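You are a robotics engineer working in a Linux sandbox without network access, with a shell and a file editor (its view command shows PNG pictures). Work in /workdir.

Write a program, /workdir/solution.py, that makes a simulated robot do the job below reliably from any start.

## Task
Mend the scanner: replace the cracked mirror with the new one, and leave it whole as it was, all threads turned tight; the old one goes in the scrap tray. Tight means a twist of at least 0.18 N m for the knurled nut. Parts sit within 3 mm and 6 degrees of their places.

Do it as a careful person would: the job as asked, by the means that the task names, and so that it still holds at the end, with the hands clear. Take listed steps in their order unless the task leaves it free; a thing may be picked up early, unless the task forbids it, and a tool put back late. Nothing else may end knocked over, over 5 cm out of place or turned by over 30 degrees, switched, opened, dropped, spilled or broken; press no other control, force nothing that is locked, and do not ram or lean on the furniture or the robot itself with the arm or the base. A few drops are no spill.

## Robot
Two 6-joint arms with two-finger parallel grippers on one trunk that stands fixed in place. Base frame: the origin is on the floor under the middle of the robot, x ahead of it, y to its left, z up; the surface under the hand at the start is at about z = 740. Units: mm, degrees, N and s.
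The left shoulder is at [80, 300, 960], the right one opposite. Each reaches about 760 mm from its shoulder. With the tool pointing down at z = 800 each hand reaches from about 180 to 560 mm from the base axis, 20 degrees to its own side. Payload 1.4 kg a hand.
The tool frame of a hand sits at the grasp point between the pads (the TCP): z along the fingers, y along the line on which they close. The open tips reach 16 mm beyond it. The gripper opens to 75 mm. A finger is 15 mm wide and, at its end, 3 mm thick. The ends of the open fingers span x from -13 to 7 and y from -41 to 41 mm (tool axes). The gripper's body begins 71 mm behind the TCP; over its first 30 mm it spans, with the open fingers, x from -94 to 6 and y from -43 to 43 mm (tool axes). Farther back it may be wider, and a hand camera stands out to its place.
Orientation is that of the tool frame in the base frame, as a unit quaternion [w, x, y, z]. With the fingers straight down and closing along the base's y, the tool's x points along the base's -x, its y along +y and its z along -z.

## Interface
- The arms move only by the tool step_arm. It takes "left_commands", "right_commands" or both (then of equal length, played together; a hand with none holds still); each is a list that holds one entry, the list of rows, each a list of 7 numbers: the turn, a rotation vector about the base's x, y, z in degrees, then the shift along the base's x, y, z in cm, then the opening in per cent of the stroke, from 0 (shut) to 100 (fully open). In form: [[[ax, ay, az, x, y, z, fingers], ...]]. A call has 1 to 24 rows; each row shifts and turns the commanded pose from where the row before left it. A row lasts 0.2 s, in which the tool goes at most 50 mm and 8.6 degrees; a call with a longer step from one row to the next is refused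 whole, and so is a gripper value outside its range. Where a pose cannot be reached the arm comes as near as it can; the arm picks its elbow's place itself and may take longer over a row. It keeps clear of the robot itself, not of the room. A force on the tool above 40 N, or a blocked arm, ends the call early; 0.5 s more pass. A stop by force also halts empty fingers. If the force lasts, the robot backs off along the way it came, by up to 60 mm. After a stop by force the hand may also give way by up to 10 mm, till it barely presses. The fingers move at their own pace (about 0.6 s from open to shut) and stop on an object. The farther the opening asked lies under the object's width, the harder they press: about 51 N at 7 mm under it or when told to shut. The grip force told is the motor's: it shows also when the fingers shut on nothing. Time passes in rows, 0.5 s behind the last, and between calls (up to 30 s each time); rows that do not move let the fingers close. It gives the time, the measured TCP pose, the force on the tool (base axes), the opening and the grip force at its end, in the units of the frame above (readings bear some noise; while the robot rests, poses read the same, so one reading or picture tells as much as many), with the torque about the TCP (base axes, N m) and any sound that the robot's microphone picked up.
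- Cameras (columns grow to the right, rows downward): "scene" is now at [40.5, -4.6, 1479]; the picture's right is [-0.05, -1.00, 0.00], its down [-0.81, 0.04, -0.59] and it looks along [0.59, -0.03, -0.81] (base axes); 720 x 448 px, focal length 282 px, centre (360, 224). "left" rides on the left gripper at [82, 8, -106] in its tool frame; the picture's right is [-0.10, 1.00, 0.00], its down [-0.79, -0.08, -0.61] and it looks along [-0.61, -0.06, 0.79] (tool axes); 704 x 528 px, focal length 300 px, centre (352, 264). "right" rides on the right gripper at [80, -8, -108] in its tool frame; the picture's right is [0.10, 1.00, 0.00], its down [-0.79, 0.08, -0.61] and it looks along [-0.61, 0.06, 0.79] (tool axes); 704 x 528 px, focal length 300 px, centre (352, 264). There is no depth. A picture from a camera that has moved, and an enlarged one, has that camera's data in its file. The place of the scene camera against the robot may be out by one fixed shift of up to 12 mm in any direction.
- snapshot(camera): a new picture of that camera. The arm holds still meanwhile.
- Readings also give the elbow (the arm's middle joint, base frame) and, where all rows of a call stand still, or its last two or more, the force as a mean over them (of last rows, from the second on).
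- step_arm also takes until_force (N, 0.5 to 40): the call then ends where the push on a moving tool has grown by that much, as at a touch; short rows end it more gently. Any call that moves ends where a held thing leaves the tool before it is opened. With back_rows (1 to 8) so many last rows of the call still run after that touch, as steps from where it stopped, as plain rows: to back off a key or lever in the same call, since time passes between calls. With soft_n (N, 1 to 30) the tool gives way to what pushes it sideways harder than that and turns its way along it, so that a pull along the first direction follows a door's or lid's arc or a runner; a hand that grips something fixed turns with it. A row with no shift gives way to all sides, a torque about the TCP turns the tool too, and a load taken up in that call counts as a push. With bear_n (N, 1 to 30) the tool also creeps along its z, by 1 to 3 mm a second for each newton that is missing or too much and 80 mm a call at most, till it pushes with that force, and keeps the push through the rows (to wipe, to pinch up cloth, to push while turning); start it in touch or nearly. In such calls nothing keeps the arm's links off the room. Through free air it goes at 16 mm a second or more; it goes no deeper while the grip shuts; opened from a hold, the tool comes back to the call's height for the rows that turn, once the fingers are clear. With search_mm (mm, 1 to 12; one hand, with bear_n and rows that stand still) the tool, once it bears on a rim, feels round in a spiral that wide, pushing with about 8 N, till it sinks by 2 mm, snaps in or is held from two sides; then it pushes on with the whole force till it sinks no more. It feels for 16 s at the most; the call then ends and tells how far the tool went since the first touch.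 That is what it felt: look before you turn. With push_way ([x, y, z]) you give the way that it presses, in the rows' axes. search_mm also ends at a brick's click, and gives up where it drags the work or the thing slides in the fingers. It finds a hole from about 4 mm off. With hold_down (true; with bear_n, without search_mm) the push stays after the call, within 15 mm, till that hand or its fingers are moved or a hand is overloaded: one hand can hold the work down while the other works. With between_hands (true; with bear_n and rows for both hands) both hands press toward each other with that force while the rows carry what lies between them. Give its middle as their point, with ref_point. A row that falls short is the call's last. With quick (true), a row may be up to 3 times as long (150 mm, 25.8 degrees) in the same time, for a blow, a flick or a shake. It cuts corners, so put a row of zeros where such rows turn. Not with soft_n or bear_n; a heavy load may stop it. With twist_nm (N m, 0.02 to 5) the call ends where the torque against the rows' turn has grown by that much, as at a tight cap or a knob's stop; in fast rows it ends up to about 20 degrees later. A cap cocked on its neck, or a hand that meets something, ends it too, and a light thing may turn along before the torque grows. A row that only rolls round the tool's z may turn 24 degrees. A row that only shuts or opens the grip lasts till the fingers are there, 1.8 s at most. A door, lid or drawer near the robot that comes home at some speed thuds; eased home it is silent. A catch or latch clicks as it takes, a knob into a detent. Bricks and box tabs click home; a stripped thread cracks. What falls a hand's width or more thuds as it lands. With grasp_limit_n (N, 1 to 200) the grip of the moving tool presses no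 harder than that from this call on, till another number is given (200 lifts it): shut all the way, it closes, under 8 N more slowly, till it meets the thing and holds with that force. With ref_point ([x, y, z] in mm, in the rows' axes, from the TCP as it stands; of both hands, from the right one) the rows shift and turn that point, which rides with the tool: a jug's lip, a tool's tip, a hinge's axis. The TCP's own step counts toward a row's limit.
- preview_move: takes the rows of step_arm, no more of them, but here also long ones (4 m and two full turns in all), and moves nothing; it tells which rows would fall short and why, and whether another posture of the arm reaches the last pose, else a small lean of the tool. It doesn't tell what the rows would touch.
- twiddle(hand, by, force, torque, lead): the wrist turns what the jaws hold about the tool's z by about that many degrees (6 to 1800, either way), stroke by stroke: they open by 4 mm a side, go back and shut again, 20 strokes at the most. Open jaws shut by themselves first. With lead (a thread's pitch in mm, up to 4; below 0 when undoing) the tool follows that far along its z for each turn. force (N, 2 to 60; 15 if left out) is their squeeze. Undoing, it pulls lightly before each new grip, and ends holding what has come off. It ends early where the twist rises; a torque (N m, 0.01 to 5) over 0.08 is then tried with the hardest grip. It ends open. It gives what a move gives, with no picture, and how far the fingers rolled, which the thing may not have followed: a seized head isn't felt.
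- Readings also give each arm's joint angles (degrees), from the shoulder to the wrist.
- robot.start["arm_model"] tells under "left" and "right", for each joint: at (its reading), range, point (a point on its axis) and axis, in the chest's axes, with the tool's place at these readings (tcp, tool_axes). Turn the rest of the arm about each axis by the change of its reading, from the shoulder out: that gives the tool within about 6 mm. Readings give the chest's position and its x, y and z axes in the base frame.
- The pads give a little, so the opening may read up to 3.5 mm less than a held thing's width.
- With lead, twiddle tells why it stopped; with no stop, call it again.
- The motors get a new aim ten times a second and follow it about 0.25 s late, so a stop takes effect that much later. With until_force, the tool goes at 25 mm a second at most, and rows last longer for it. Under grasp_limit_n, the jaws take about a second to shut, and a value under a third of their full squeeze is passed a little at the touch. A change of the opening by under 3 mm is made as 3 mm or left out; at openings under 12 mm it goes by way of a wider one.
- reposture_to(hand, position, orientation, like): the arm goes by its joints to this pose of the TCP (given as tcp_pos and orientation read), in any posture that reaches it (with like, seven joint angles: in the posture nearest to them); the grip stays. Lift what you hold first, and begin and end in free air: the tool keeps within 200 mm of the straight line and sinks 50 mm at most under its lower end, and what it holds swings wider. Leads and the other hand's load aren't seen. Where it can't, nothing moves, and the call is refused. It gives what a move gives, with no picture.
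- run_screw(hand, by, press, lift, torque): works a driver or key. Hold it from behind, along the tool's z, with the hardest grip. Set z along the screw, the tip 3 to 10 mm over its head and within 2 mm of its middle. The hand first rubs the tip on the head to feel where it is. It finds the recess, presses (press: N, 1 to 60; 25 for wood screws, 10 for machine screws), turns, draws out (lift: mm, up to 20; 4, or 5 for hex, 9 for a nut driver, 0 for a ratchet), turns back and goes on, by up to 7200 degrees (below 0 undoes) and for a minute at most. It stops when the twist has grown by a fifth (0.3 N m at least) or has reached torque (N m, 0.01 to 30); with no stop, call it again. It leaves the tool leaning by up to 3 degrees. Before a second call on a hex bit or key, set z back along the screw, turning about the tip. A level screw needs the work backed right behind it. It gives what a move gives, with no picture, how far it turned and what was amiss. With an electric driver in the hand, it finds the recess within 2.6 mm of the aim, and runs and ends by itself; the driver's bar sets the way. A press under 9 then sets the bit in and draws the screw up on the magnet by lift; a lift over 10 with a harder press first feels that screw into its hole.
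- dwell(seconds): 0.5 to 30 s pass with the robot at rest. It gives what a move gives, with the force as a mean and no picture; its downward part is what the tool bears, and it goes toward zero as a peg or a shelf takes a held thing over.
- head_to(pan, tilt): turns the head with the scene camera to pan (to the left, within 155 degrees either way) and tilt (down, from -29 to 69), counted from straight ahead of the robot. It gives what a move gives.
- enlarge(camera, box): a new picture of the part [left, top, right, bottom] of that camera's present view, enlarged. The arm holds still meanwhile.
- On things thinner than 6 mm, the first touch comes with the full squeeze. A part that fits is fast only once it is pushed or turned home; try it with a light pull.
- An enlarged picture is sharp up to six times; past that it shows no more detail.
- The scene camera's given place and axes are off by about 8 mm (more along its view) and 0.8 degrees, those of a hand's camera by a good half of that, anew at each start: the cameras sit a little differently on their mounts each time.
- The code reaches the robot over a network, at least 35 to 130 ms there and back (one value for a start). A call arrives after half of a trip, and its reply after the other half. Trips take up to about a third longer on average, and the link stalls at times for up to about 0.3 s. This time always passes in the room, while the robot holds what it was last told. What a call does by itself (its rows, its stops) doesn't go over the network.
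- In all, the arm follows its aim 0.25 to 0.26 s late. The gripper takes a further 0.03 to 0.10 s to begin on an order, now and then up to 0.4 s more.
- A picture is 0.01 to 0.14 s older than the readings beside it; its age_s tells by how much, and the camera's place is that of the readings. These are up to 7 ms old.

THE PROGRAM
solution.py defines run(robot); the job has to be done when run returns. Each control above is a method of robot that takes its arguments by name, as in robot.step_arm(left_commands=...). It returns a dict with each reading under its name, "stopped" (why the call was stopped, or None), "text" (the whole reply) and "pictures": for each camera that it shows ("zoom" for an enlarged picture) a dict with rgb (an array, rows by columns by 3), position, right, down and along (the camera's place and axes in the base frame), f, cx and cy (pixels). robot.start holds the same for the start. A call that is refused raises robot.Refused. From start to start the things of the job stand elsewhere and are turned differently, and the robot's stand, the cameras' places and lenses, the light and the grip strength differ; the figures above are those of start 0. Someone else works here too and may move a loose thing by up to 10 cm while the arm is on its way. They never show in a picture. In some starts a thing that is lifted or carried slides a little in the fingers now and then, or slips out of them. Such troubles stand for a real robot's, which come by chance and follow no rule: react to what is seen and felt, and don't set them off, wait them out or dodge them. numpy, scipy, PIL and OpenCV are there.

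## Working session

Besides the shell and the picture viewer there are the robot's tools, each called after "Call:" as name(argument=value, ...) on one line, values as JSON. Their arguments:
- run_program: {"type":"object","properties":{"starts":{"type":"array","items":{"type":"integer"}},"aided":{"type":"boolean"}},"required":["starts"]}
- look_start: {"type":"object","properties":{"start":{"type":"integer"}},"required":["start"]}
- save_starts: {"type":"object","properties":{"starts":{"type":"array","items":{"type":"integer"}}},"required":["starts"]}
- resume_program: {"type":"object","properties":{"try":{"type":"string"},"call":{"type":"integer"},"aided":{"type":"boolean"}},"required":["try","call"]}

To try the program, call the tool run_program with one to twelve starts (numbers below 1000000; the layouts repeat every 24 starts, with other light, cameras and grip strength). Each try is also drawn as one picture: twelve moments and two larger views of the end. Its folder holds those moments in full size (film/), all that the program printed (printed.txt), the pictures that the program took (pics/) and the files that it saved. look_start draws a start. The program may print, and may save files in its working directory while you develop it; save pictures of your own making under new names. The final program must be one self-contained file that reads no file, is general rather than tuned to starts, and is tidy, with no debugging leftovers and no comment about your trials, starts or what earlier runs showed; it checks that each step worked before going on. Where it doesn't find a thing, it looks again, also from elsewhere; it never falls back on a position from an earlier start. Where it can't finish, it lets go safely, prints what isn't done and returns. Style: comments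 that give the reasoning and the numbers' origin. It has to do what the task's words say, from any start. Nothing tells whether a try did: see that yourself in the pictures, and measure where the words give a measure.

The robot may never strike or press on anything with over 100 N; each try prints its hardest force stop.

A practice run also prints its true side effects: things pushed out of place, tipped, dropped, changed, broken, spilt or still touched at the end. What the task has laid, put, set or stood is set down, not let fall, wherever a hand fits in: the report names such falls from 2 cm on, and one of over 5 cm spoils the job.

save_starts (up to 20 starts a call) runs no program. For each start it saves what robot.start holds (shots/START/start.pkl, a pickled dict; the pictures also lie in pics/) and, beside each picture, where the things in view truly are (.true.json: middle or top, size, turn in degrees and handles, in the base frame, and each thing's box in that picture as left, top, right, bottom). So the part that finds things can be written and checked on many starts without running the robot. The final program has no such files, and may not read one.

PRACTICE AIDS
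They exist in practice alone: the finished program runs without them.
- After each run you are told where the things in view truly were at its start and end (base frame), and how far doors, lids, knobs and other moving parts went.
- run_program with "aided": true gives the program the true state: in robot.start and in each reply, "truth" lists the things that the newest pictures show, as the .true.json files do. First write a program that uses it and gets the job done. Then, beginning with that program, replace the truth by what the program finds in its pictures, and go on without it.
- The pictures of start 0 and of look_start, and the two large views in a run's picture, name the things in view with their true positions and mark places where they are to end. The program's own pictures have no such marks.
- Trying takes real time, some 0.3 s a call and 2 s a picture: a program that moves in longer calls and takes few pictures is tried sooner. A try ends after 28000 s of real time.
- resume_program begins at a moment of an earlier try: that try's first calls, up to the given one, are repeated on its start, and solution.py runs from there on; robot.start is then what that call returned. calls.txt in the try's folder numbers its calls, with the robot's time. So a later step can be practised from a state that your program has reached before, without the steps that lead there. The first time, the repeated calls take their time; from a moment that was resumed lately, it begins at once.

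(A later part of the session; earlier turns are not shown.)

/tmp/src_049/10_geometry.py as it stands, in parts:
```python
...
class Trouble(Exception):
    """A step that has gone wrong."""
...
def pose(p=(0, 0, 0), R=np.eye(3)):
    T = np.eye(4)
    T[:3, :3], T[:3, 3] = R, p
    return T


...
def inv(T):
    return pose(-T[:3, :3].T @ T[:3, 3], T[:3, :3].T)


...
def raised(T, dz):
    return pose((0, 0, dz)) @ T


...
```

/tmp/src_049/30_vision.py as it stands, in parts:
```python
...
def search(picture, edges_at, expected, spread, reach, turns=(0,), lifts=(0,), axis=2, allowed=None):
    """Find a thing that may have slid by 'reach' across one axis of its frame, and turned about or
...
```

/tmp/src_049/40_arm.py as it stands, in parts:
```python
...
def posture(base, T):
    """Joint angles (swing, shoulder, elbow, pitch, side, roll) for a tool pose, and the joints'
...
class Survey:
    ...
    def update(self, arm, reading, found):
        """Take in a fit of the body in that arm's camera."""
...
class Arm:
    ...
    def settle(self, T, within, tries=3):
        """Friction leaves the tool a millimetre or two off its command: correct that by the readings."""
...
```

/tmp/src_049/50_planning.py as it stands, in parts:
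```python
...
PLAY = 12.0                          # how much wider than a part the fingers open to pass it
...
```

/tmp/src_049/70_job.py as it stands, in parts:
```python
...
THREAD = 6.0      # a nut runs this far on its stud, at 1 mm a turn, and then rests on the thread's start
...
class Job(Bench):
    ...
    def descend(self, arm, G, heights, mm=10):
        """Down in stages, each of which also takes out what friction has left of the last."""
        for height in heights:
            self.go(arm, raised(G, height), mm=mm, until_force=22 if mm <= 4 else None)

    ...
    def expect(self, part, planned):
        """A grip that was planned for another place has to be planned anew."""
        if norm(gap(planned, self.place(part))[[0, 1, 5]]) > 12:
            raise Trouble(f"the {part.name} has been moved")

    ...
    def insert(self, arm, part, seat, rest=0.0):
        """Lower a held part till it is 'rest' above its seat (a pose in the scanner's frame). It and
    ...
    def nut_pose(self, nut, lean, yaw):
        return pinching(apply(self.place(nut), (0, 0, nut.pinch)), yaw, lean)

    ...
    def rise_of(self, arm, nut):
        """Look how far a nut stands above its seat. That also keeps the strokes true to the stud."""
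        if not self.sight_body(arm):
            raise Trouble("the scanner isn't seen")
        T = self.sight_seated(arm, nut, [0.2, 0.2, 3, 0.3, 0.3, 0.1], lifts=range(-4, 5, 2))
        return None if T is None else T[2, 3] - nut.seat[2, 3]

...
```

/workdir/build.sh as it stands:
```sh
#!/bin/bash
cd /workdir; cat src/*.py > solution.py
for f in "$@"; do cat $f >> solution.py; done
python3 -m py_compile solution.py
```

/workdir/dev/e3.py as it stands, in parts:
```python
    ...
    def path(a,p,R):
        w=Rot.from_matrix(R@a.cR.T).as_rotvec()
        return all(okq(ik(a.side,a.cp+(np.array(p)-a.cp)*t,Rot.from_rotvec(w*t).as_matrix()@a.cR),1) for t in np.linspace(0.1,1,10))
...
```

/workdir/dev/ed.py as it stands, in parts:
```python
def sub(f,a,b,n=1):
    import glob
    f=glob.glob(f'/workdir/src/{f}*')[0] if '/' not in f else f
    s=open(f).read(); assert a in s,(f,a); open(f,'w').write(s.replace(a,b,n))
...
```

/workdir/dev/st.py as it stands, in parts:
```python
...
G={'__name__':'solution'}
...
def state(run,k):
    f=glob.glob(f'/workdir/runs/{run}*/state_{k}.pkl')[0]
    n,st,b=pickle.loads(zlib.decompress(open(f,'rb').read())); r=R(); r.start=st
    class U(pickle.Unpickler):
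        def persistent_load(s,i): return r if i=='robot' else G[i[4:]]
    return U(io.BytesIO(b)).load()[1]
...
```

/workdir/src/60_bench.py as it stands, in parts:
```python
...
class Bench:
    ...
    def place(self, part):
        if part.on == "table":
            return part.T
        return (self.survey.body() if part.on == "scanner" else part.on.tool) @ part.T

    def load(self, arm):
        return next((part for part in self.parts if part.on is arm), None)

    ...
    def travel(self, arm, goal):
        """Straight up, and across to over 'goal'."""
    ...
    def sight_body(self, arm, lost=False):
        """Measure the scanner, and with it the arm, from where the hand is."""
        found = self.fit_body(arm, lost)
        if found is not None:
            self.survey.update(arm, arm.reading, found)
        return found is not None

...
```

```bash
cd /workdir && for s in 183 189; do echo == $s; awk '/^=== step 13/{f=1} f' runs/050_start$s/trace.txt | grep -v "fit#\|sight_body" | tail -22 | cut -c1-200 | sed 's/(0.2 0.2 3 0.3 0.3 0.1) {.lifts.: range(-4, 5, 2)}//'; done
```

```text
== 183
 < swing right nut 20 90.8 38.6 23  = (True 138.7) F[-7.4 -2.4 -0.1] Tz -0.03 w 39.0
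 < sight_seated right nut  = [52.1 -0.0 61.4 y-0.0 t0.2] 
 < swing right nut 20 -49.2 24.1 16 {'twist_nm': 0.15} = (True 139.0) F[-5.2 -3.2  0.9] Tz -0.01 w 26.2
 < swing right nut 20 90.8 38.6 23  = (True 138.4) F[-11.6  -3.1  -1.2] Tz -0.05 w 38.4
 < swing right nut 20 -49.2 24.1 16 {'twist_nm': 0.15} = (True 139.1) F[-9.8 -4.6  0.9] Tz 0.04 w 25.9
 < swing right nut 20 90.8 38.6 23  = (True 138.7) F[-10.4  -2.1  -0.9] Tz 0.00 w 39.0
 < swing right nut 20 -49.2 24.1 16 {'twist_nm': 0.15} = (True 139.9) F[-8.  -4.3  0.4] Tz 0.06 w 26.2
 < swing right nut 20 90.8 38.6 23  = (True 139.2) F[-6.1 -0.9 -0.1] Tz -0.08 w 38.4
 < sight_seated right nut  = [52.1 -0.0 60.4 y0.0 t0.2] 
      ! call 866 t 1593.3 stopped in row 17 (right hand): the torque grew by the amount asked; the commanded pose is now the measured on | 
 < swing right nut 20 -49.2 24.1 16 {'twist_nm': 0.15} = (False 120.9) F[5.2 3.6 1.6] Tz -0.08 w 26.2
 < swing right nut 20 90.8 38.6 23  = (True 120.7) F[-11.2  -2.4  -0.1] Tz -0.03 w 38.1
 < sight_seated right nut  = [52.2 -0.1 60.0 y-0.0 t0.2] 
 > tighten right nut 20 90.8 -49.2 call 870 t 1598.2
  < grip 0  = None F[5.  1.6 1.6] Tz 0.04 w 25.6
      ! call 875 t 1607.3 stopped in row 8 (right hand): the torque grew by the amount asked; the commanded pose is now the measured one | 
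  < swing right nut 20 60.8 0 2 {'twist_nm': 0.27} = (False 6.5) F[-4.2 -0.6 -0.2] Tz 0.01 w 25.6
  < swing right nut 20 90.8 38.6 8  = (True 17.6) F[-5.4 -1.2  0.2] Tz -0.05 w 38.7
  < sight_seated right nut  = [52.3 -0.1 60.0 y-0.0 t0.3] 
TRUTH [] []
> recover call 888 t 1621.8
 < grip 44.7  = None F[5.9 2.1 0.5] Tz -0.01 w 44.8
== 189
 < swing right nut 35 -47.1 24.1 16 {'twist_nm': 0.15} = (True 139.3) F[7.6 5.4 2.5] Tz 0.05 w 25.8
 < swing right nut 35 92.9 38.6 23  = (True 139.0) F[-10.4  -2.1  -0.4] Tz -0.05 w 39.0
 < swing right nut 35 -47.1 24.1 16 {'twist_nm': 0.15} = (True 139.7) F[-0.4 -0.6  0.3] Tz 0.10 w 26.4
 < swing right nut 35 92.9 38.6 23  = (True 138.9) F[-10.8  -1.5  -1.6] Tz -0.04 w 38.4
 < swing right nut 35 -47.1 24.1 16 {'twist_nm': 0.15} = (True 139.5) F[-7.4 -4.7 -0.4] Tz 0.05 w 25.8
 < swing right nut 35 92.9 38.6 23  = (True 139.0) F[-10.6  -1.6  -0.6] Tz -0.03 w 39.0
 < sight_seated right nut  = [52.0 0.0 59.9 y-0.0 t0.2] 
 < swing right nut 35 -47.1 24.1 16 {'twist_nm': 0.15} = (True 139.5) F[-8.3 -6.3  0.5] Tz 0.14 w 26.2
 < swing right nut 35 92.9 38.6 23  = (True 139.2) F[-9.5 -1.4 -1. ] Tz -0.07 w 38.4
      ! call 839 t 1564.2 stopped in row 10 (right hand): the torque grew by the amount asked; the commanded pose is now the measured on | 
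 < swing right nut 35 -47.1 24.1 16 {'twist_nm': 0.15} = (False 33.2) F[-4.6  0.1 -2.2] Tz -0.11 w 25.8
 < swing right nut 35 92.9 38.6 23  = (True 32.9) F[-6.8 -0.6 -1.4] Tz -0.04 w 38.8
 < sight_seated right nut  = [52.1 -0.0 59.7 y0.0 t0.1] 
 > tighten right nut 35 92.9 -47.1 call 843 t 1568.6
  < grip 0  = None F[2.9 0.7 1.5] Tz 0.04 w 25.3
      ! call 845 t 1573.9 stopped in row 7 (right hand): the torque grew by the amount asked; the commanded pose is now the measured one | 
  < swing right nut 35 62.9 0 2 {'twist_nm': 0.27} = (False 5.4) F[-2.9 -0.4 -0.9] Tz -0.02 w 25.3
  < swing right nut 35 92.9 38.6 8  = (True 16.8) F[10.6  1.5 -0.4] Tz 0.04 w 38.2
  < sight_seated right nut  = [52.0 0.1 59.9 y0.0 t0.2] 
TRUTH [] []
> recover call 858 t 1588.0
 < grip 44.2  = None F[-3.4 -0.8 -0.3] Tz 0.01 w 44.3
```

```bash
cd /workdir && sed -n '/def fit_body/,/def vacant/p' src/60_bench.py; grep -B12 -A2 "TROUBLE" runs/050_start182/trace.txt | cut -c1-170; echo; grep -B14 -A22 "TROUBLE" runs/050_start187/trace.txt | cut -c1-200
```

```text
    def fit_body(self, arm, lost=False):
        """The scanner's Fit in that arm's camera, or None. If it isn't where it was, search the whole view."""
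        def attempt(T, zoom, *ranges):
            picture = arm.picture(apply(arm.mount @ T, box((-77, 77), (-52, 52), (-46, 20))) if zoom else None)
            others = self.scenery(arm, [part for part in self.parts if part.on is arm], False)
            return search(picture, self.body_outline(picture, others), T, *ranges)

        arm.rest()
        expected, near = inv(arm.camera) @ self.survey.body(), ([5] * 3 + [2] * 3, 8)
        found = Fit(expected) if lost else attempt(expected, True, *near)
        if found.share < FOUND + 0.08 or found.count < 35:
            rough = attempt(expected, False, [20] * 3 + [5] * 3, 110, range(-40, 41, 10), (-15, 0, 15))
            found = attempt(rough.T, True, *near)
            # The corners look alike, so one of them seen alone isn't enough to take the scanner as moved.
            # If the wide picture confirms it where it was, only the laser head's play has spoilt the close one.
            if min(rough.merit, found.merit) < 0.72:
                return rough if rough.merit > 0.8 and norm(gap(expected, rough.T)[:3]) < 3 else None
        return found

    def sight_body(self, arm, lost=False):
        """Measure the scanner, and with it the arm, from where the hand is."""
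        found = self.fit_body(arm, lost)
        if found is not None:
            self.survey.update(arm, arm.reading, found)
        return found is not None

    def view(self, arm, part, T, rim):
        """A picture of the surroundings of a part at T, and a function for its outline in it.
        A nut is enlarged less, or its knurl would break up that outline."""
        picture = arm.picture(apply(inv(arm.tool) @ T, part.surroundings(rim)), 200 if part in self.nuts else 130)
        others = self.scenery(arm, [], False) if part.on is arm else self.scenery(arm, self.besides(part))
        return picture, lambda T: visible_edges(picture, part.model, T, others)

    def vacant(self, part, camera):
 < sight_body right  = True [ 443.9 -247.2   98.6]
      fit#196 reach 0 n 72 share 0.87 [-0.1  0.1 -0.2 -0.1 -0.1 -0. ] 0.4s
 < sight_seated right nut (0.2 0.2 3 0.3 0.3 0.1) {'lifts': range(-4, 5, 2)} = [51.9 0.1 60.8 y-0.0 t0.1] 
 < swing right nut 15 -84.6 24.1 16 {'twist_nm': 0.15} = (True 200.0) F[-3.7 -1.7  0.6] Tz 0.04 w 26.0
 < swing right nut 15 115.4 38.6 23  = (True 199.3) F[-4.1 -0.6 -0.6] Tz -0.03 w 38.0
      ! call 768 t 1356.4 stopped in row 18 (right hand): the torque grew by the amount asked; the commanded pose is now the measured on | 
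 < swing right nut 15 -84.6 24.1 16 {'twist_nm': 0.15} = (False 190.7) F[4.7 1.5 2.3] Tz -0.05 w 26.0
 < swing right nut 15 115.4 38.6 23  = (True 190.7) F[-1.6 -0.2 -0.5] Tz -0.09 w 38.8
      fit#197 reach 8 n 166 share 0.61 [-0.8 -0.2  0.5 -0.8  1.7  0.1] 0.2s
      fit#198 reach 110 n 76 share 1.00 [-2.5 -0.5  5.2 -0.4  3.9  0.1] 13.1s
      fit#199 reach 8 n 126 share 0.48 [ 0.5  0.  -1.7 -0.3 -1.9  0. ] 0.2s
 < sight_body right  = False [ 443.9 -247.2   98.6]
!!! TROUBLE the scanner isn't seen
> recover call 773 t 1361.7
 < grip 44.8  = None F[0.3 0.2 0.1] Tz -0.02 w 44.8

 < sight_body right  = True [ 476.8 -257.3   65.4]
      fit#59 reach 8 n 147 share 0.95 [-0.7 -0.2 -0.1  0.3 -0.2 -0. ] 0.1s
 < sight_body right  = True [ 476.8 -257.3   65.4]
 < grip 26.5  = None F[2.2 0.2 0.2] Tz -0.05 w 30.8
 > lift right laser head [473.3 -257.7 865.3 y5.4 t165.0] call 273 t 536.5
      fit#60 reach 8 n 160 share 0.96 [ 1.3  0.3  0.5 -0.2 -0.2  0.2] 0.1s
      fit#61 reach 2 n 144 share 0.88 [-0.2  0.1  0.1  0.2  1.   0. ] 0.0s
      fit#62 reach 12 n 145 share 0.88 [-0.2  0.1  0.1  0.2  0.8  0.1] 0.2s
  < sight_held right laser head  = True F[ 0.6  0.1 -2.5] Tz 0.02 w 30.8 part-in-body [-0.4  1.7 32.5  1.2  0.5 -0.2]
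> set_down right laser head [315.0 -450.0 740.0 y30.0 t0.0] False call 280 t 543.2
      fit#63 reach 2 n 149 share 0.90 [ 0.  -0.  -0.   0.   0.1  0.1] 0.0s
      fit#64 reach 12 n 151 share 0.91 [ 0.1 -0.  -0.2 -0.1 -0.4  0.2] 0.2s
 < sight_held right laser head  = True F[ 2.3 -0.8 -0.4] Tz -0.01 w 30.8 part-in-body [-243.3   67.4   52.     0.1    0.   -35.4]
 < sink 10 4  = None F[-1.5  0.   6.3] Tz 0.00 w 30.4 part-in-body [-241.6   65.1  -87.9   -0.4   -0.1  -35.2]
!!! TROUBLE the laser head meets something over the table
> recover call 288 t 555.8
 > park right laser head call 289 t 556.8
  > set_down right laser head [315.0 -450.0 740.3 y29.7 t0.2] call 289 t 556.8
      fit#65 reach 2 n 49 share 0.29 [-1.6  0.2 -0.9 -0.5 -0.1  2.5] 0.1s
      fit#66 reach 12 n 169 share 0.95 [-1.4  0.  -9.8 -0.2  2.3  2.3] 0.2s
   < sight_held right laser head  = True F[ 2.  -1.3 -0.6] Tz 0.00 w 30.4 part-in-body [-243.5   68.4   38.9    2.1    0.7  -33.4]
   < sink 10 4  = None F[0.3 1.2 6.5] Tz -0.04 w 30.4 part-in-body [-243.9   66.9  -97.8   -0.1   -0.3  -35.5]
   > release right laser head table [314.3 -451.1 740.2 y29.8 t0.0] call 298 t 569.7
    < grip 44.0  = None F[ 0.5 -0.   0.4] Tz 0.00 w 44.5
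      fit#67 reach 10 n 218 share 1.00 [0.3 0.2 0.3 0.1 0.4 0.5] 0.2s
   < sight right laser head  = True [314.5 -450.8 740.5 y30.3 t0.0][]
=== step 3 take the laser head off call 302 t 574.7
      fit#68 reach 10 n 183 share 0.97 [-0.   0.9 -0.3  0.   0.3  0.1] 0.2s
< sight right laser head False  = True [314.0 -450.1 740.2 y30.4 t0.0][]
TRUTH [] []
=== step 4 take the window off call 306 t 579.6
      fit#69 reach 8 n 159 share 1.00 [-0.1  0.4  0.3  0.2  0.  -0. ] 0.1s
< sight_body right  = True [ 476.9 -257.3   65.4]
> plan window None range(0, 360, 10) call 309 t 583.8
< plan window None range(0, 360, 10)  = (right 15 320 [330.0 -135.0 740.0 y90.0 t0.0] True) 
> pick right window 15 320 call 309 t 583.8
      fit#70 reach 8 n 151 share 0.96 [0.8 1.1 0.6 0.5 0.  0.3] 0.1s
```

```bash
cd /workdir && for r in 040_start124 047_start143 048_start157 048_start167 050_start186; do echo "== $r"; grep -B6 -A60 "TROUBLE.*left the tool" runs/$r/trace.txt | grep -E "> set_down|> insert|> hunt|> uncover|examine#|> pick" | head -7 | cut -c1-190; done; sed -n '/class TableMap/,$p' src/35_table.py | sed -n '/def room/,/def shadow/p'; cat dev/st.py
```

```text
== 040_start124
> set_down right nut [435.0 -195.0 740.0 y-40.0 t0.0] False call 239 t 477.3
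> hunt nut call 248 t 494.3
 > uncover nut [ 435.7 -196.   740. 120 (0) call 248 t 494.3
   examine#1 [ 435.7 -196.   740. ] 120 [434.7 -196.6 740.0 y1.9 t3.0] 105 0.77; [435.0 -196.7 740.1 y0.8 t1.6] 88 0.66; []
   examine#2 [ 434.7 -196.6  740. ] 15 [435.6 -197.3 738.9 y-4.3 t2.7] 172 0.70; [435.2 -196.3 739.7 y-0.1 t2.6] 143 0.69; []
> pick right laser head 15 310 call 273 t 563.9
> set_down right laser head [360.0 -300.0 740.0 y50.0 t0.0] False call 292 t 585.9
== 047_start143
> set_down right nut [390.0 -30.0 740.0 y140.0 t0.0] False call 135 t 281.5
> hunt nut call 144 t 294.0
 > uncover nut [389.7 -29.1 740. ] 120 (0) call 144 t 294.0
   examine#1 [389.7 -29.1 740. ] 120 [386.9 -30.2 739.7 y-1.6 t0.7] 136 0.95; [386.4 -29.9 739.2 y0.8 t0.9] 136 0.91; []
   examine#2 [386.9 -30.2 739.7] 15 [387.2 -31.0 739.1 y-1.3 t1.5] 175 0.72; [388.2 -30.7 738.6 y3.4 t1.1] 172 0.67; []
== 048_start157
> insert right nut [-52.0 0.0 60.0 y0.0 t0.0] 6.0 call 546 t 927.5
> hunt nut call 550 t 935.0
 > uncover nut [ 477.3 -329.9  740. 120 (0) call 550 t 935.0
   examine#1 [ 477.3 -329.9  740. ] 120 [475.0 -333.7 740.5 y-0.4 t2.8] 113 0.85; [475.1 -334.0 739.8 y-1.3 t0.6] 110 0.79; []
   examine#2 [ 475.  -333.7  740.5] 15 [475.3 -334.1 739.7 y-2.5 t2.0] 140 0.69; [476.1 -334.4 738.3 y-2.6 t2.1] 134 0.67; []
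> pick right nut 15 310 call 572 t 1001.4
> insert right nut [-52.0 0.0 60.0 y0.0 t0.0] 6.0 call 583 t 1018.0
== 048_start167
> insert right nut [-52.0 -0.0 60.0 y-0.0 t0.0] 6.0 call 619 t 1059.8
> hunt nut call 623 t 1066.1
 > uncover nut [ 481.2 -269.5  740. 120 (0) call 623 t 1066.1
   examine#1 [ 481.2 -269.5  740. ] 120 [471.9 -341.8 751.7 y-2.6 t178.7] 178 0.91; [471.4 -340.2 754.5 y-1.4 t178.9] 172 0.86; []
   examine#2 [ 471.8 -342.1  736.9] 15 [471.4 -341.7 751.1 y2.6 t178.1] 191 0.72; [472.3 -341.3 751.9 y1.5 t177.8] 189 0.70; []
> pick right nut 45 0 call 645 t 1130.6
 > set_down right nut [481.5 -337.3 753.0 y-101.0 t84.8] call 658 t 1151.1
== 050_start186
> insert right laser head [0.0 0.0 52.0 y0.0 t0.0] 0.0 call 509 t 831.2
> hunt laser head call 513 t 836.9
 > uncover laser head [ 344.3 -210.9  740. 120 (0) call 513 t 836.9
   examine#1 [ 344.3 -210.9  740. ] 120 [328.3 -211.7 739.5 y93.6 t0.3] 305 0.87; [328.2 -211.9 741.0 y93.6 t0.2] 305 0.87; []
   examine#2 [ 328.3 -211.7  739.5] 15 [328.0 -211.6 739.8 y93.6 t0.5] 598 0.96; [328.3 -212.1 741.0 y93.6 t0.3] 598 0.96; []
> pick right laser head 15 280 call 532 t 892.2
> insert right laser head [0.0 0.0 52.0 y0.0 t0.0] 0.0 call 542 t 913.1
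    def room(self):
        """Each cell's distance from anything that isn't bare table."""
        return cv2.distanceTransform(np.uint8(self.bare), cv2.DIST_L2, 5) * self.CELL

    def inland(self):
        """Each cell's distance from the table's edge, beyond the first 20 mm."""
        table = self.shadow(self.place(np.argwhere(self.room() > 20)))
        return cv2.distanceTransform(np.uint8(table), cv2.DIST_L2, 5) * self.CELL

    def strangers(self, known):
        """Blocks round whatever else stands on the table, such as the leaflet. Each is as high as
        the far end of its shadow allows. 'known' marks the cells of the job's own things."""
        things = np.uint8((self.inland() > 0) & self.seen & ~self.bare & ~known)
        things = cv2.morphologyEx(things, cv2.MORPH_OPEN, np.ones((5, 5)))
        blocks = []
        for contour in cv2.findContours(things, cv2.RETR_EXTERNAL, cv2.CHAIN_APPROX_SIMPLE)[0]:
            corners = self.place(cv2.approxPolyDP(cv2.convexHull(contour), 1.5, True)[:, 0, ::-1])
            away = norm((corners - self.eye)[:, :2], axis=1)
            top = min(TABLE + (self.eye[2] - TABLE) * (1 - away.min() / away.max()), 940)
            for a, b in zip(corners, np.roll(corners, 1, 0)):
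                blocks.append([*(a + b)[:2] / 2, top, np.arctan2(*(b - a)[1::-1]), norm(b - a) / 2, 0, 3])
        return np.reshape(blocks, (-1, 7))
"""load a checkpoint offline: job=state('019_start28',17)"""
import sys,os,glob,base64,pickle,zlib,io
import numpy as np
os.chdir('/tmp')
G={'__name__':'solution'}
src=''.join(open(f).read() for f in sorted(glob.glob('/workdir/src/*.py')))
exec(compile(src,'solution','exec'),G)
class R: 
    Refused=Exception
def state(run,k):
    f=glob.glob(f'/workdir/runs/{run}*/state_{k}.pkl')[0]
    n,st,b=pickle.loads(zlib.decompress(open(f,'rb').read())); r=R(); r.start=st
    class U(pickle.Unpickler):
        def persistent_load(s,i): return r if i=='robot' else G[i[4:]]
    return U(io.BytesIO(b)).load()[1]
np.set_printoptions(precision=1,suppress=True,linewidth=200)
```

```bash
cd /workdir && python3 - <<'E'
import glob,re,numpy as np
last=[];allr=[];fails=[];low=[]
for f in sorted(glob.glob('runs/04[078]_start*/trace.txt')+glob.glob('runs/050_start*/trace.txt')):
    cur=None;prev=None;mode=None
    for l in open(f):
        if l.startswith('> unscrew'): cur=[];mode='u'
        elif l.startswith('> screw'): mode='s'
        elif l.startswith(('> plan','> recover','=== step')):
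            if cur: last.append((cur[-1],f.split('/')[1],len(cur)))
            cur=None;mode=None
        m=re.search(r'sight_seated.* = \[\S+ \S+ (\S+) ',l)
        if m and cur is not None: cur.append(float(m[1])-60)
        m=re.match(r' +fit#\d+ reach 8 n (\d+) share (\S+)',l)
        if m and mode and prev and 'swing' in prev: low.append((float(m[2]),int(m[1]),f.split('/')[1]))
        prev=l
v=np.array([x[0] for x in last]); print(len(v),np.percentile(v,[0,2,10,50,90,98,100]))
print(sorted(last)[:8]); print(sorted(last,key=lambda x:-x[2])[:6])
s=np.array([x[0] for x in low]); print(len(s),np.percentile(s,[0,1,5,10,50])); print(sorted(low)[:16])
E
```

```text
97 [4.6   4.892 5.26  5.9   6.2   6.508 6.6  ]
[(4.599999999999994, '050_start180', 9), (4.799999999999997, '050_start181', 5), (4.900000000000006, '047_start140', 5), (5.099999999999994, '047_start141', 5), (5.099999999999994, '048_start157', 5), (5.099999999999994, '048_start166', 5), (5.200000000000003, '047_start155', 5), (5.200000000000003, '048_start158', 5)]
[(6.0, '040_start125', 11), (4.599999999999994, '050_start180', 9), (5.599999999999994, '040_start123', 7), (5.799999999999997, '047_start141', 7), (6.200000000000003, '047_start143', 7), (5.700000000000003, '047_start151', 7)]
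1070 [0.26   0.76   0.8745 0.92   0.97  ]
[(0.26, 73, '040_start120'), (0.28, 67, '040_start129'), (0.54, 140, '047_start142'), (0.56, 146, '048_start165'), (0.61, 166, '050_start182'), (0.66, 57, '050_start180'), (0.66, 62, '050_start180'), (0.73, 58, '040_start124'), (0.74, 60, '048_start161'), (0.75, 60, '040_start124'), (0.76, 60, '040_start124'), (0.76, 69, '048_start161'), (0.79, 56, '040_start124'), (0.79, 92, '050_start184'), (0.79, 210, '048_start165'), (0.8, 66, '050_start185')]
```

```bash
cd /workdir && cat dev/ed.py && python3 - <<'E'
import sys; sys.path.insert(0,'dev')
from ed import sub
sub('70','''    def reach_nut(self, nut, loosen):
        """Set the open fingers round a nut. Gives the arm, its lean and the ends of a stroke."""
''','''    def straddle(self, arm, nut, lean, yaw):
        """Look at the scanner from over a nut, and set the open fingers round the nut."""
        planned, arm.opening = self.place(nut), nut.width + PLAY
        self.travel(arm, self.nut_pose(nut, lean, yaw))
        if not self.sight_body(arm):
            raise Trouble("the scanner isn't seen")
        self.expect(nut, planned)
        arm.settle(raised(self.nut_pose(nut, lean, yaw), 24), 0.8)
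        self.descend(arm, self.nut_pose(nut, lean, yaw), [0], 8)

    def reach_nut(self, nut, loosen):
        """Bring the hand that turns a nut best to it. Gives the arm, its lean and the ends of a stroke."""
''')
sub('70','''        planned, arm.opening = self.place(nut), nut.width + PLAY
        self.travel(arm, self.nut_pose(nut, lean, first))
        if not self.sight_body(arm):
            raise Trouble("the scanner isn't seen")
        self.expect(nut, planned)
        arm.settle(raised(self.nut_pose(nut, lean, first), 24), 0.8)
        self.descend(arm, self.nut_pose(nut, lean, first), [0], 8)
        return arm, lean, first, last
''','''        self.straddle(arm, nut, lean, first)
        return arm, lean, first, last
''')
sub('70','''    def rise_of(self, arm, nut):
        """Look how far a nut stands above its seat. That also keeps the strokes true to the stud."""
        if not self.sight_body(arm):
            raise Trouble("the scanner isn't seen")
''','''    def rise_of(self, arm, nut, lean, yaw):
        """Look how far a nut stands above its seat, to within 1.5 mm. That also keeps the strokes true to
        the stud. If too little of the scanner shows from so close, the hand looks from higher up instead."""
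        if not self.sight_body(arm):
            self.straddle(arm, nut, lean, yaw)
            return None
''')
sub('70','''                rise = self.rise_of(arm, nut)
                if rise is not None and rise < min(turns, THREAD) - 1.2: ''','''                rise = self.rise_of(arm, nut, lean, first)
                if rise is not None and rise < min(turns, THREAD) - 1.8: ''')
sub('70','''                rise = self.rise_of(arm, nut)
                if rise is not None and rise > max''','''                rise = self.rise_of(arm, nut, lean, first)
                if rise is not None and rise > max''')
sub('70','''            self.rise_of(arm, nut)
            was_snug''','''            self.rise_of(arm, nut, lean, first)
            was_snug''')
E
diff -r /tmp/src_049 src | grep -c '^[<>]'; grep -n "rise_of" src/*.py
cat > dev/blind.py <<'E'

# ======== DEV: the close look fails every time, to try the fallback
_ro=Job.rise_of
def _blind(self,arm,nut,lean,yaw):
    real=Job.sight_body; first=[True]
    def fake(a,lost=False):
        if first[0]: first[0]=False; return False
        return real(self,a,lost)
    self.sight_body=fake
    try: return _ro(self,arm,nut,lean,yaw)
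    finally: del self.sight_body
Job.rise_of=_blind
E
./build.sh dev/trace.py dev/blind.py
```

```text
def sub(f,a,b,n=1):
    import glob
    f=glob.glob(f'/workdir/src/{f}*')[0] if '/' not in f else f
    s=open(f).read(); assert a in s,(f,a); open(f,'w').write(s.replace(a,b,n))
def between(f,a,b,new):
    import glob
    f=glob.glob(f'/workdir/src/{f}*')[0]; s=open(f).read(); i=s.index(a); j=s.index(b,i+1) if b else len(s); open(f,'w').write(s[:i]+new+s[j:])
36
src/70_job.py:349:    def rise_of(self, arm, nut, lean, yaw):
src/70_job.py:370:                rise = self.rise_of(arm, nut, lean, first)
src/70_job.py:388:                rise = self.rise_of(arm, nut, lean, first)
src/70_job.py:415:            self.rise_of(arm, nut, lean, first)
```

Call:
run_program(starts=[192,204,213])

```text
start 192: the program ran to its end; ended at 1578 s after 921 calls; force stops 0; side effects: none; picture: runs/051_start192/film.png
truly, at the start (base frame, mm): scanner body middle [504.0, -289.0, 800.0], turned -83.0 degrees; mirror middle [650.0, -280.0, 764.0], turned 129.0 degrees; light shield middle [504.0, -289.0, 795.0], turned -83.0 degrees; scanner window middle [504.0, -289.0, 812.0], turned -83.0 degrees; laser head middle [504.0, -289.0, 854.0], turned -83.0 degrees; knurled nut middle [498.0, -238.0, 854.0], turned -83.0 degrees; knurled nut middle [510.0, -341.0, 854.0], turned -83.0 degrees; cracked mirror middle [504.0, -289.0, 810.0], turned -83.0 degrees; scan scrap top [562.0, -99.0, 744.0], turned -106.0 degrees; scrap tray middle [562.0, -99.0, 755.0], turned -106.0 degrees
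truly, at the end (base frame, mm): scanner body middle [504.0, -289.0, 800.0], turned -83.0 degrees; mirror middle [503.0, -289.0, 810.0], turned -84.0 degrees; light shield middle [503.0, -290.0, 795.0], turned -83.0 degrees; scanner window middle [503.0, -289.0, 812.0], turned -83.0 degrees; laser head middle [503.0, -290.0, 854.0], turned -83.0 degrees; knurled nut middle [498.0, -238.0, 854.0], turned -38.0 degrees; knurled nut middle [510.0, -341.0, 854.0], turned -45.0 degrees; cracked mirror middle [561.0, -95.0, 768.0], turned 73.0 degrees; scan scrap top [562.0, -99.0, 744.0], turned -106.0 degrees
A nut is tight: the twist read 0.38 N m.
A nut is tight: the twist read 0.38 N m.
The scanner is mended.
calls 921 t 1577.7

start 204: the program ran to its end; ended at 1684 s after 931 calls; force stops 0; side effects: none; picture: runs/051_start204/film.png
truly, at the start (base frame, mm): scanner body middle [391.0, 4.0, 800.0], turned -97.0 degrees; mirror middle [460.0, -276.0, 764.0], turned -122.0 degrees; light shield middle [391.0, 4.0, 795.0], turned -97.0 degrees; scanner window middle [391.0, 4.0, 812.0], turned -97.0 degrees; laser head middle [391.0, 4.0, 854.0], turned -97.0 degrees; knurled nut middle [398.0, 56.0, 854.0], turned -97.0 degrees; knurled nut middle [385.0, -47.0, 854.0], turned -97.0 degrees; cracked mirror middle [391.0, 4.0, 810.0], turned -97.0 degrees; scan scrap top [471.0, 218.0, 744.0], turned -124.0 degrees; scrap tray middle [471.0, 218.0, 755.0], turned -124.0 degrees
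truly, at the end (base frame, mm): scanner body middle [391.0, 4.0, 800.0], turned -98.0 degrees; mirror middle [391.0, 4.0, 810.0], turned -98.0 degrees; light shield middle [390.0, 5.0, 795.0], turned -98.0 degrees; scanner window middle [390.0, 5.0, 812.0], turned -97.0 degrees; laser head middle [391.0, 4.0, 854.0], turned -99.0 degrees; knurled nut middle [398.0, 56.0, 854.0], turned -57.0 degrees; knurled nut middle [383.0, -47.0, 854.0], turned -97.0 degrees; cracked mirror middle [471.0, 221.0, 768.0], turned 56.0 degrees; scan scrap top [471.0, 218.0, 744.0], turned -124.0 degrees
A nut is tight: the twist read 0.39 N m.
While trying to put a nut on and turn it tight: the nut has been moved.
A nut is tight: the twist read 0.37 N m.
The scanner is mended.
calls 931 t 1684.3

start 213: the program ran to its end; ended at 196 s after 103 calls; force stops 12, the hardest at 40 N; side effects: none; picture: runs/051_start213/film.png
truly, at the start (base frame, mm): scanner body middle [527.0, -145.0, 800.0], turned -118.0 degrees; mirror middle [382.0, -282.0, 764.0], turned 35.0 degrees; light shield middle [527.0, -145.0, 795.0], turned -118.0 degrees; scanner window middle [527.0, -145.0, 812.0], turned -118.0 degrees; laser head middle [527.0, -145.0, 854.0], turned -118.0 degrees; knurled nut middle [552.0, -99.0, 854.0], turned -118.0 degrees; knurled nut middle [503.0, -190.0, 854.0], turned -118.0 degrees; cracked mirror middle [527.0, -145.0, 810.0], turned -118.0 degrees; scan scrap top [402.0, 37.0, 744.0], turned -120.0 degrees; scrap tray middle [402.0, 37.0, 755.0], turned -120.0 degrees
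truly, at the end (base frame, mm): scanner body middle [527.0, -144.0, 800.0], turned -118.0 degrees; mirror middle [382.0, -282.0, 764.0], turned 35.0 degrees; light shield middle [527.0, -144.0, 795.0], turned -118.0 degrees; scanner window middle [527.0, -144.0, 812.0], turned -118.0 degrees; laser head middle [527.0, -144.0, 854.0], turned -118.0 degrees; knurled nut middle [552.0, -98.0, 855.0], turned 82.0 degrees; knurled nut middle [502.0, -190.0, 854.0], turned -118.0 degrees; cracked mirror middle [527.0, -144.0, 810.0], turned -118.0 degrees; scan scrap top [402.0, 37.0, 744.0], turned -120.0 degrees; scrap tray middle [402.0, 37.0, 755.0], turned -120.0 degrees; leaflet middle [786.0, -213.0, 873.0], turned -95.0 degrees; magnifying glass middle [780.0, 240.0, 749.0], turned -85.0 degrees
While trying to take a nut off: the right hand falls short of its place.
While trying to take a nut off: the right hand was stopped: stopped in row 2 (right hand): the force on the tool passed its limit at 40 N (the readings are from after the stop); the commanded pose is now the measured one.
While trying to take a nut off: the right hand was stopped: stopped in row 4 (right hand): the force on the tool passed its limit at 40 N (the readings are from after the stop); the commanded pose is now the measured one.
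While trying to take a nut off: the right hand was stopped: stopped in row 2 (right hand): the force on the tool passed its limit at 40 N (the readings are from after the stop); the commanded pose is now the measured one.
While trying to take a nut off: the right hand was stopped: stopped in row 4 (right hand): the force on the tool passed its limit at 40 N (the readings are from after the stop); the commanded pose is now the measured one.
While trying to take a nut off: the right hand was stopped: stopped in row 4 (right hand): the force on the tool passed its limit at 40 N (the readings are from after the stop); the commanded pose is now the measured one.
While trying to take a nut off: the right hand was stopped: stopped in row 3 (right hand): the force on the tool passed its limit at 40 N (the readings are from after the stop); the commanded pose is now the measured one.
While trying to take a nut off: the right hand was stopped: stopped in row 4 (right hand): the force on the tool passed its limit at 40 N (the readings are from after the stop); the commanded pose is now the measured one.
Not done: take a nut off; take a nut off; take the laser head off; take the window off; take the light shield off; see which way the mirror faces; put the cracked mirror in the scrap tray; fit the new mirror; fit the light shield; fit the window; fit the laser head; put a nut on and turn it tight; put a nut on and turn it tight.
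calls 103 t 196.1
```

```bash
cd /workdir && cut -c1-230 runs/051_start213/trace.txt | sed -n '1,200p' | grep -v "^      fit#" | head -80
```

```text
=== step 0 find the things call 0 t 0
> employ right call 7 t 11.6
 < calibrate  = True [-5.2  2.8  3.1 -0.   0.2 -0.2]
 < sight_body right True  = True [ 513.5 -143.8   63.5]
 < sight_body right False  = True [ 512.7 -144.7   62.5]
 < sight_body right False  = True [ 511.3 -143.4   63.4]
 < sight_body right False  = True [ 511.9 -143.6   62.6]
 < sight_body right False  = True [ 512.4 -143.6   62.4]
> discover scrap tray red 10 call 25 t 49.9
 < sight right scrap tray True  = True [388.0 41.7 739.8 y60.6 t0.0][]
> discover new mirror blue 15 call 29 t 54.0
 < sight right new mirror True  = True [365.8 -281.5 740.4 y35.3 t0.0][]
=== step 1 take a nut off call 33 t 64.1
> unscrew nut call 33 t 64.1
 > reach_nut nut True call 33 t 64.1
  > employ right call 33 t 64.1
  < sight_body right  = True [ 511.3 -143.9   62. ]
  < sight_body right  = True [ 513.4 -142.7   62.2]
 < reach_nut nut True  = (right 30 -47.0 93.0) 
 < swing right nut 30 93.0 19.1 16  = (True 139.8) F[-14.6  -1.5  -4.6] Tz -0.09 w 25.2
 < swing right nut 30 -47.0 38.6 23  = (True 140.1) F[7.8 4.  0.7] Tz -0.01 w 38.4
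 < sight_body right False  = True [ 516.7 -140.9   62.2]
 < swing right nut 30 93.0 22.1 16  = (True 139.5) F[6.8 2.5 0.4] Tz -0.08 w 25.7
 < swing right nut 30 -47.0 38.6 23  = (True 139.0) F[-9.9 -6.1 -0.7] Tz 0.01 w 38.6
 < swing right nut 30 93.0 22.1 16  = (True 139.6) F[-11.6  -0.9   0.4] Tz -0.08 w 25.9
 < swing right nut 30 -47.0 38.6 23  = (True 139.6) F[-7.8 -6.  -1.5] Tz 0.03 w 38.9
 < swing right nut 30 93.0 22.1 16  = (True 139.7) F[-11.2  -1.6  -0.1] Tz -0.06 w 25.2
 < swing right nut 30 -47.0 38.6 23  = (True 139.1) F[-8.6 -5.5 -1.3] Tz 0.04 w 38.4
 < sight_body right False  = True [ 520.5 -137.9   61.8]
      ! call 69 t 151.9 stopped in row 3 (right hand): the force on the tool passed its limit at 40 N (the readings are from after the | 
!!! TROUBLE the right hand falls short of its place
> recover call 71 t 154.8
 < grip 44.4  = None F[0.7 0.6 0.4] Tz -0.03 w 44.4
      ! call 74 t 159.7 stopped in row 2 (right hand): the force on the tool passed its limit at 40 N (the readings are from after the | 
!!! TROUBLE the right hand was stopped: stopped in row 2 (right hand): the force on the tool passed its limit at 40 N (the readings are from after the stop); the commanded pose is now the measured one
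> recover call 74 t 159.7
 < grip 50.4  = None F[ 1.4  1.  -0.3] Tz 0.00 w 50.4
      ! call 77 t 163.7 stopped in row 4 (right hand): the force on the tool passed its limit at 40 N (the readings are from after the | 
!!! TROUBLE the right hand was stopped: stopped in row 4 (right hand): the force on the tool passed its limit at 40 N (the readings are from after the stop); the commanded pose is now the measured one
> recover call 77 t 163.7
 < grip 56.4  = None F[1.8 1.4 0.4] Tz 0.00 w 56.4
      ! call 80 t 167.2 stopped in row 2 (right hand): the force on the tool passed its limit at 40 N (the readings are from after the | 
!!! TROUBLE the right hand was stopped: stopped in row 2 (right hand): the force on the tool passed its limit at 40 N (the readings are from after the stop); the commanded pose is now the measured one
> recover call 80 t 167.2
 < grip 62.4  = None F[ 8.   5.3 -0.1] Tz 0.02 w 62.4
      ! call 83 t 171.1 stopped in row 4 (right hand): the force on the tool passed its limit at 40 N (the readings are from after the | right hand out of reach, approached as far as the arm can: row 4 (row 4: the arm can't take t
!!! TROUBLE the right hand was stopped: stopped in row 4 (right hand): the force on the tool passed its limit at 40 N (the readings are from after the stop); the commanded pose is now the measured one
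> recover call 83 t 171.1
 < grip 68.4  = None F[6.2 4.7 0.3] Tz 0.00 w 68.4
      ! call 86 t 175.3 stopped in row 4 (right hand): the force on the tool passed its limit at 40 N (the readings are from after the | right hand out of reach, approached as far as the arm can: row 4 (row 4: the arm can't take t
!!! TROUBLE the right hand was stopped: stopped in row 4 (right hand): the force on the tool passed its limit at 40 N (the readings are from after the stop); the commanded pose is now the measured one
> recover call 86 t 175.3
 < grip 74.2  = None F[4.5 3.6 0.7] Tz -0.03 w 74.2
      ! call 89 t 179.0 stopped in row 3 (right hand): the force on the tool passed its limit at 40 N (the readings are from after the | 
!!! TROUBLE the right hand was stopped: stopped in row 3 (right hand): the force on the tool passed its limit at 40 N (the readings are from after the stop); the commanded pose is now the measured one
> recover call 89 t 179.0
 < grip 80.2  = None F[5.7 4.1 0.1] Tz 0.04 w 74.2
      ! call 92 t 183.2 stopped in row 4 (right hand): the force on the tool passed its limit at 40 N (the readings are from after the | right hand out of reach, approached as far as the arm can: row 4 (row 4: the arm can't take t
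!!! TROUBLE the right hand was stopped: stopped in row 4 (right hand): the force on the tool passed its limit at 40 N (the readings are from after the stop); the commanded pose is now the measured one
> recover call 92 t 183.2
 < grip 80.2  = None F[ 0.2 -0.2  2. ] Tz 0.00 w 74.2
      ! call 95 t 186.6 stopped in row 3 (right hand): the force on the tool passed its limit at 40 N (the readings are from after the | 
!!! TROUBLE the right hand was stopped: stopped in row 3 (right hand): the force on the tool passed its limit at 40 N (the readings are from after the stop); the commanded pose is now the measured one
> recover call 95 t 186.6
 < grip 80.2  = None F[ 6.   4.4 -0.6] Tz -0.01 w 74.2
      ! call 98 t 190.1 stopped in row 3 (right hand): the force on the tool passed its limit at 40 N (the readings are from after the | 
!!! TROUBLE the right hand was stopped: stopped in row 3 (right hand): the force on the tool passed its limit at 40 N (the readings are from after the stop); the commanded pose is now the measured one
> recover call 98 t 190.1
 < grip 80.2  = None F[ 7.   5.1 -0.3] Tz 0.00 w 74.2
      ! call 101 t 193.8 stopped in row 4 (right hand): the force on the tool passed its limit at 40 N (the readings are from after the | right hand out of reach, approached as far as the arm can: row 4 (row 4: the arm can't take 
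!!! TROUBLE the right hand was stopped: stopped in row 4 (right hand): the force on the tool passed its limit at 40 N (the readings are from after the stop); the commanded pose is now the measured one
< grip 75  = None F[ 6.5  4.4 -0.6] Tz 0.00 w 74.2
      ! call 103 t 196.1 stopped in row 3 (right hand): the force on the tool passed its limit at 40 N (the readings are from after the | 
```

View /workdir/runs/051_start213/film.png

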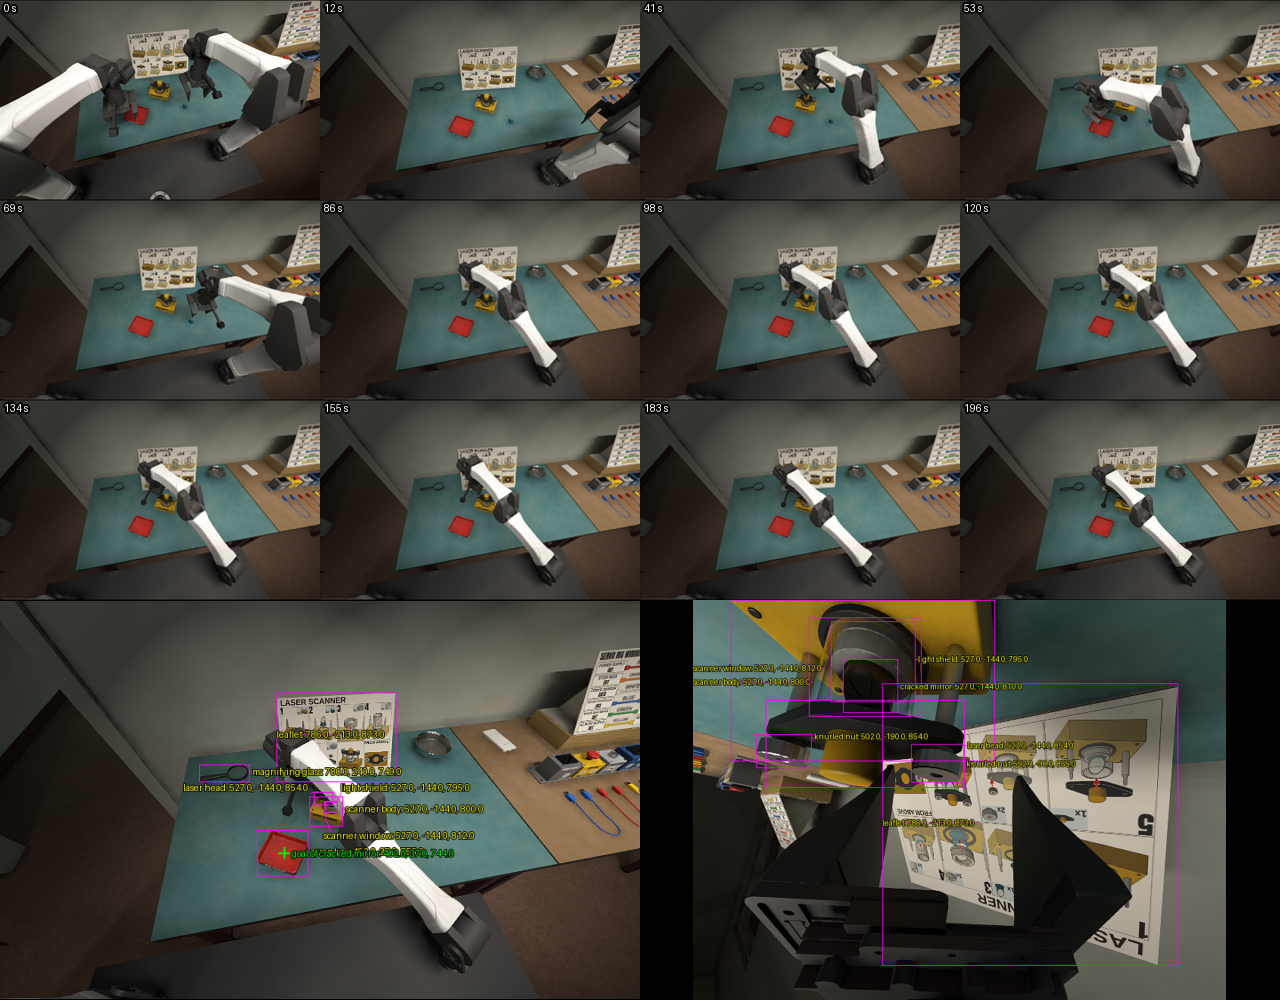

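```bash
cd /workdir && grep -E "fit#|sight_body|reach_nut" runs/051_start213/trace.txt | sed -n '14,40p' | cut -c1-150; cat > /tmp/el.py <<'E'
import sys,json,glob; sys.path.insert(0,'/workdir/dev')
from st import *
globals().update({k:v for k,v in G.items() if not k.startswith('__')})
for run,lo,hi in (('051_start213',30,200),('050_start189',30,110)):
    job=state(run,1); arm=job.arms[0]
    print(run,'offsets',job.survey.x[3:24])
    for f in sorted(glob.glob(f'/workdir/runs/{run}/pics/*_zoom.json')):
        n=int(f.split('/')[-1].split('_')[0])
        if lo<n<hi:
            d=json.load(open(f)); T=pose(d['position'],np.array([d['right'],d['down'],d['along']]).T)@inv(arm.nominal)
            print(n,T[:3,3],posture(arm.base,T)[0])
E
python3 /tmp/el.py; tail -5 runs/051_start213/printed.txt | cut -c1-50; grep -m1 "out of reach" runs/051_start213/trace.txt | cut -c130-
```

```text
      fit#9 reach 120 n 95 share 1.00 [-2.7  4.3 -0.5 -0.2  0.2 60.7] 4.9s
      fit#10 reach 10 n 188 share 0.96 [-0.4  0.   0.2 -0.2  0.4 -0.1] 0.4s
      fit#11 reach 120 n 48 share 0.98 [ 3.1 -4.3 -0.2  0.   0.  32.3] 5.1s
      fit#12 reach 10 n 203 share 0.88 [-0.2  0.1  0.6  0.2 -0.   3. ] 0.8s
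 > reach_nut nut True call 33 t 64.1
      fit#13 reach 8 n 72 share 1.00 [-0.6 -0.3  2.1 -0.6  0.8 -0.5] 0.1s
  < sight_body right  = True [ 511.3 -143.9   62. ]
      fit#14 reach 8 n 150 share 0.96 [2.3 0.5 1.8 0.2 0.1 0.2] 0.1s
  < sight_body right  = True [ 513.4 -142.7   62.2]
 < reach_nut nut True  = (right 30 -47.0 93.0) 
      fit#15 reach 8 n 150 share 0.96 [ 2.9 -1.3  2.3  0.   0.   0.1] 0.2s
 < sight_body right False  = True [ 516.7 -140.9   62.2]
      fit#16 reach 8 n 144 share 0.97 [ 2.2  0.6  2.1  0.4  0.4 -0.3] 0.1s
 < sight_body right False  = True [ 520.5 -137.9   61.8]
051_start213 offsets [0. 0. 0. 0. 0. 0. 0. 0. 0. 0. 0. 0. 0. 0. 0. 0. 0. 0. 0. 0. 0.]
34 [371.5  20.9 916.8] [45.7 31.6 78.3 50.8  0.6 -1.1]
35 [371.4  20.8 916.8] [45.7 31.6 78.3 50.8  0.6 -1.1]
39 [ 342.  -279.3  923.4] [  3.9  -4.5 121.7  43.5   1.   -2. ]
40 [ 341.9 -279.3  923.4] [  3.9  -4.5 121.7  43.5   1.   -2. ]
45 [ 501.7 -111.8  982.8] [23.  28.7 70.2 51.1  0.5 -0.9]
49 [545.5 -84.8 912.8] [ 28.3  55.7  38.7  72.1 -27.8  71.5]
63 [548.7 -83.  910.9] [ 28.5  60.4  30.   77.3 -28.4  72.1]
87 [562.5 -74.2 914.7] [ 28.6  62.9  24.9  76.5 -28.5  71.9]
050_start189 offsets [0. 0. 0. 0. 0. 0. 0. 0. 0. 0. 0. 0. 0. 0. 0. 0. 0. 0. 0. 0. 0.]
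34 [372.9  21.7 916.8] [45.6 32.  77.6 51.1  0.6 -1. ]
35 [372.8  21.7 916.8] [45.7 32.  77.6 51.1  0.6 -1. ]
39 [ 339.1 -274.7  928.3] [  5.2  -5.8 121.7  44.1   0.2  -0.7]
40 [ 339.  -274.8  928.2] [  5.2  -5.8 121.8  44.1   0.1  -0.7]
45 [ 501.1 -114.6  981.7] [22.7 28.3 70.9 50.8  0.6 -1.3]
48 [547.6 -83.7 912.5] [ 28.3  57.1  35.9  73.5 -28.   71.9]
62 [547.1 -81.1 874.3] [ 28.7  56.1  46.7  64.1 -28.2  71.9]
63 [547.1 -81.  874.3] [ 28.7  56.1  46.7  64.1 -28.2  71.9]
78 [547.1 -81.3 873.8] [ 28.6  55.8  47.3  63.6 -28.1  71.4]
79 [547.2 -81.3 873.8] [ 28.6  55.9  47.2  63.6 -28.1  71.4]
95 [547.1 -82.5 873.9] [ 28.5  55.4  48.1  63.  -28.   71.3]
96 [547.1 -82.5 873.9] [ 28.5  55.4  48.1  63.  -28.   71.3]
While trying to take a nut off: the right hand was
While trying to take a nut off: the right hand was
While trying to take a nut off: the right hand was
Not done: take a nut off; take a nut off; take the
calls 103 t 196.1
r the | right hand out of reach, approached as far as the arm can: row 4 (row 4: the arm can't take that pose from this posture; short by 7.0 mm and 0.0 degrees)
```

```bash
cd /workdir && cat > solution.py <<'E'
import numpy as np
from scipy.spatial.transform import Rotation
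def show(tag,r):
    print(tag,r['right_tcp_pos'],r['right_joint angles'],'F',r['right_wrist_force'],'T',r['right_ft_torque'],(r.get('stopped') or '')[:80])
def run(robot):
    show('start',robot.start)
    print([ (j) for j in robot.start.get('arm_model',{}).get('right',{}).get('range',[])])
    b=np.radians(28.5); ax=np.array([-np.sin(b),np.cos(b),0])
    show('up',robot.step_arm(right_commands=[[[0,0,0,0,0,0.3,52]]*2]))
    show('lean+up',robot.step_arm(right_commands=[[[*(ax*-1.5),0,0,0.3,52]]*2]))
    show('lean+up',robot.step_arm(right_commands=[[[*(ax*-1.5),0,0,0.3,52]]*2]))
    show('up',robot.step_arm(right_commands=[[[0,0,0,0,0,0.5,52]]*2]))
E
python3 - <<'E'
import sys; sys.path.insert(0,'/workdir/dev')
from st import *
job=state('051_start213',1); print(job.survey.x[24:45])
job=state('050_start189',1); print(job.survey.x[24:45]); job=state('050_start189',3); print(job.survey.x[24:45])
E
```

```text
[ 0.   0.3  0.6  3.6 -0.7  1.2  0.4  0.4  0.3 -0.2  0.   0.1  0.1  0.1  0.  -0.3  0.5  0.4  0.1  0.   0. ]
[ 0.   0.   0.5  4.  -0.6  1.3  2.  -0.7 -2.9 -0.4  0.   0.4 -0.   0.1  0.  -0.3  0.5  0.1  0.1  0.   0. ]
[ 0.   0.7 -1.4  4.8 -0.5  1.6  1.7 -0.9 -4.2 -0.6  0.1  1.   0.1  0.1  0.3 -0.5  0.5  0.1  0.1  0.   0. ]
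```

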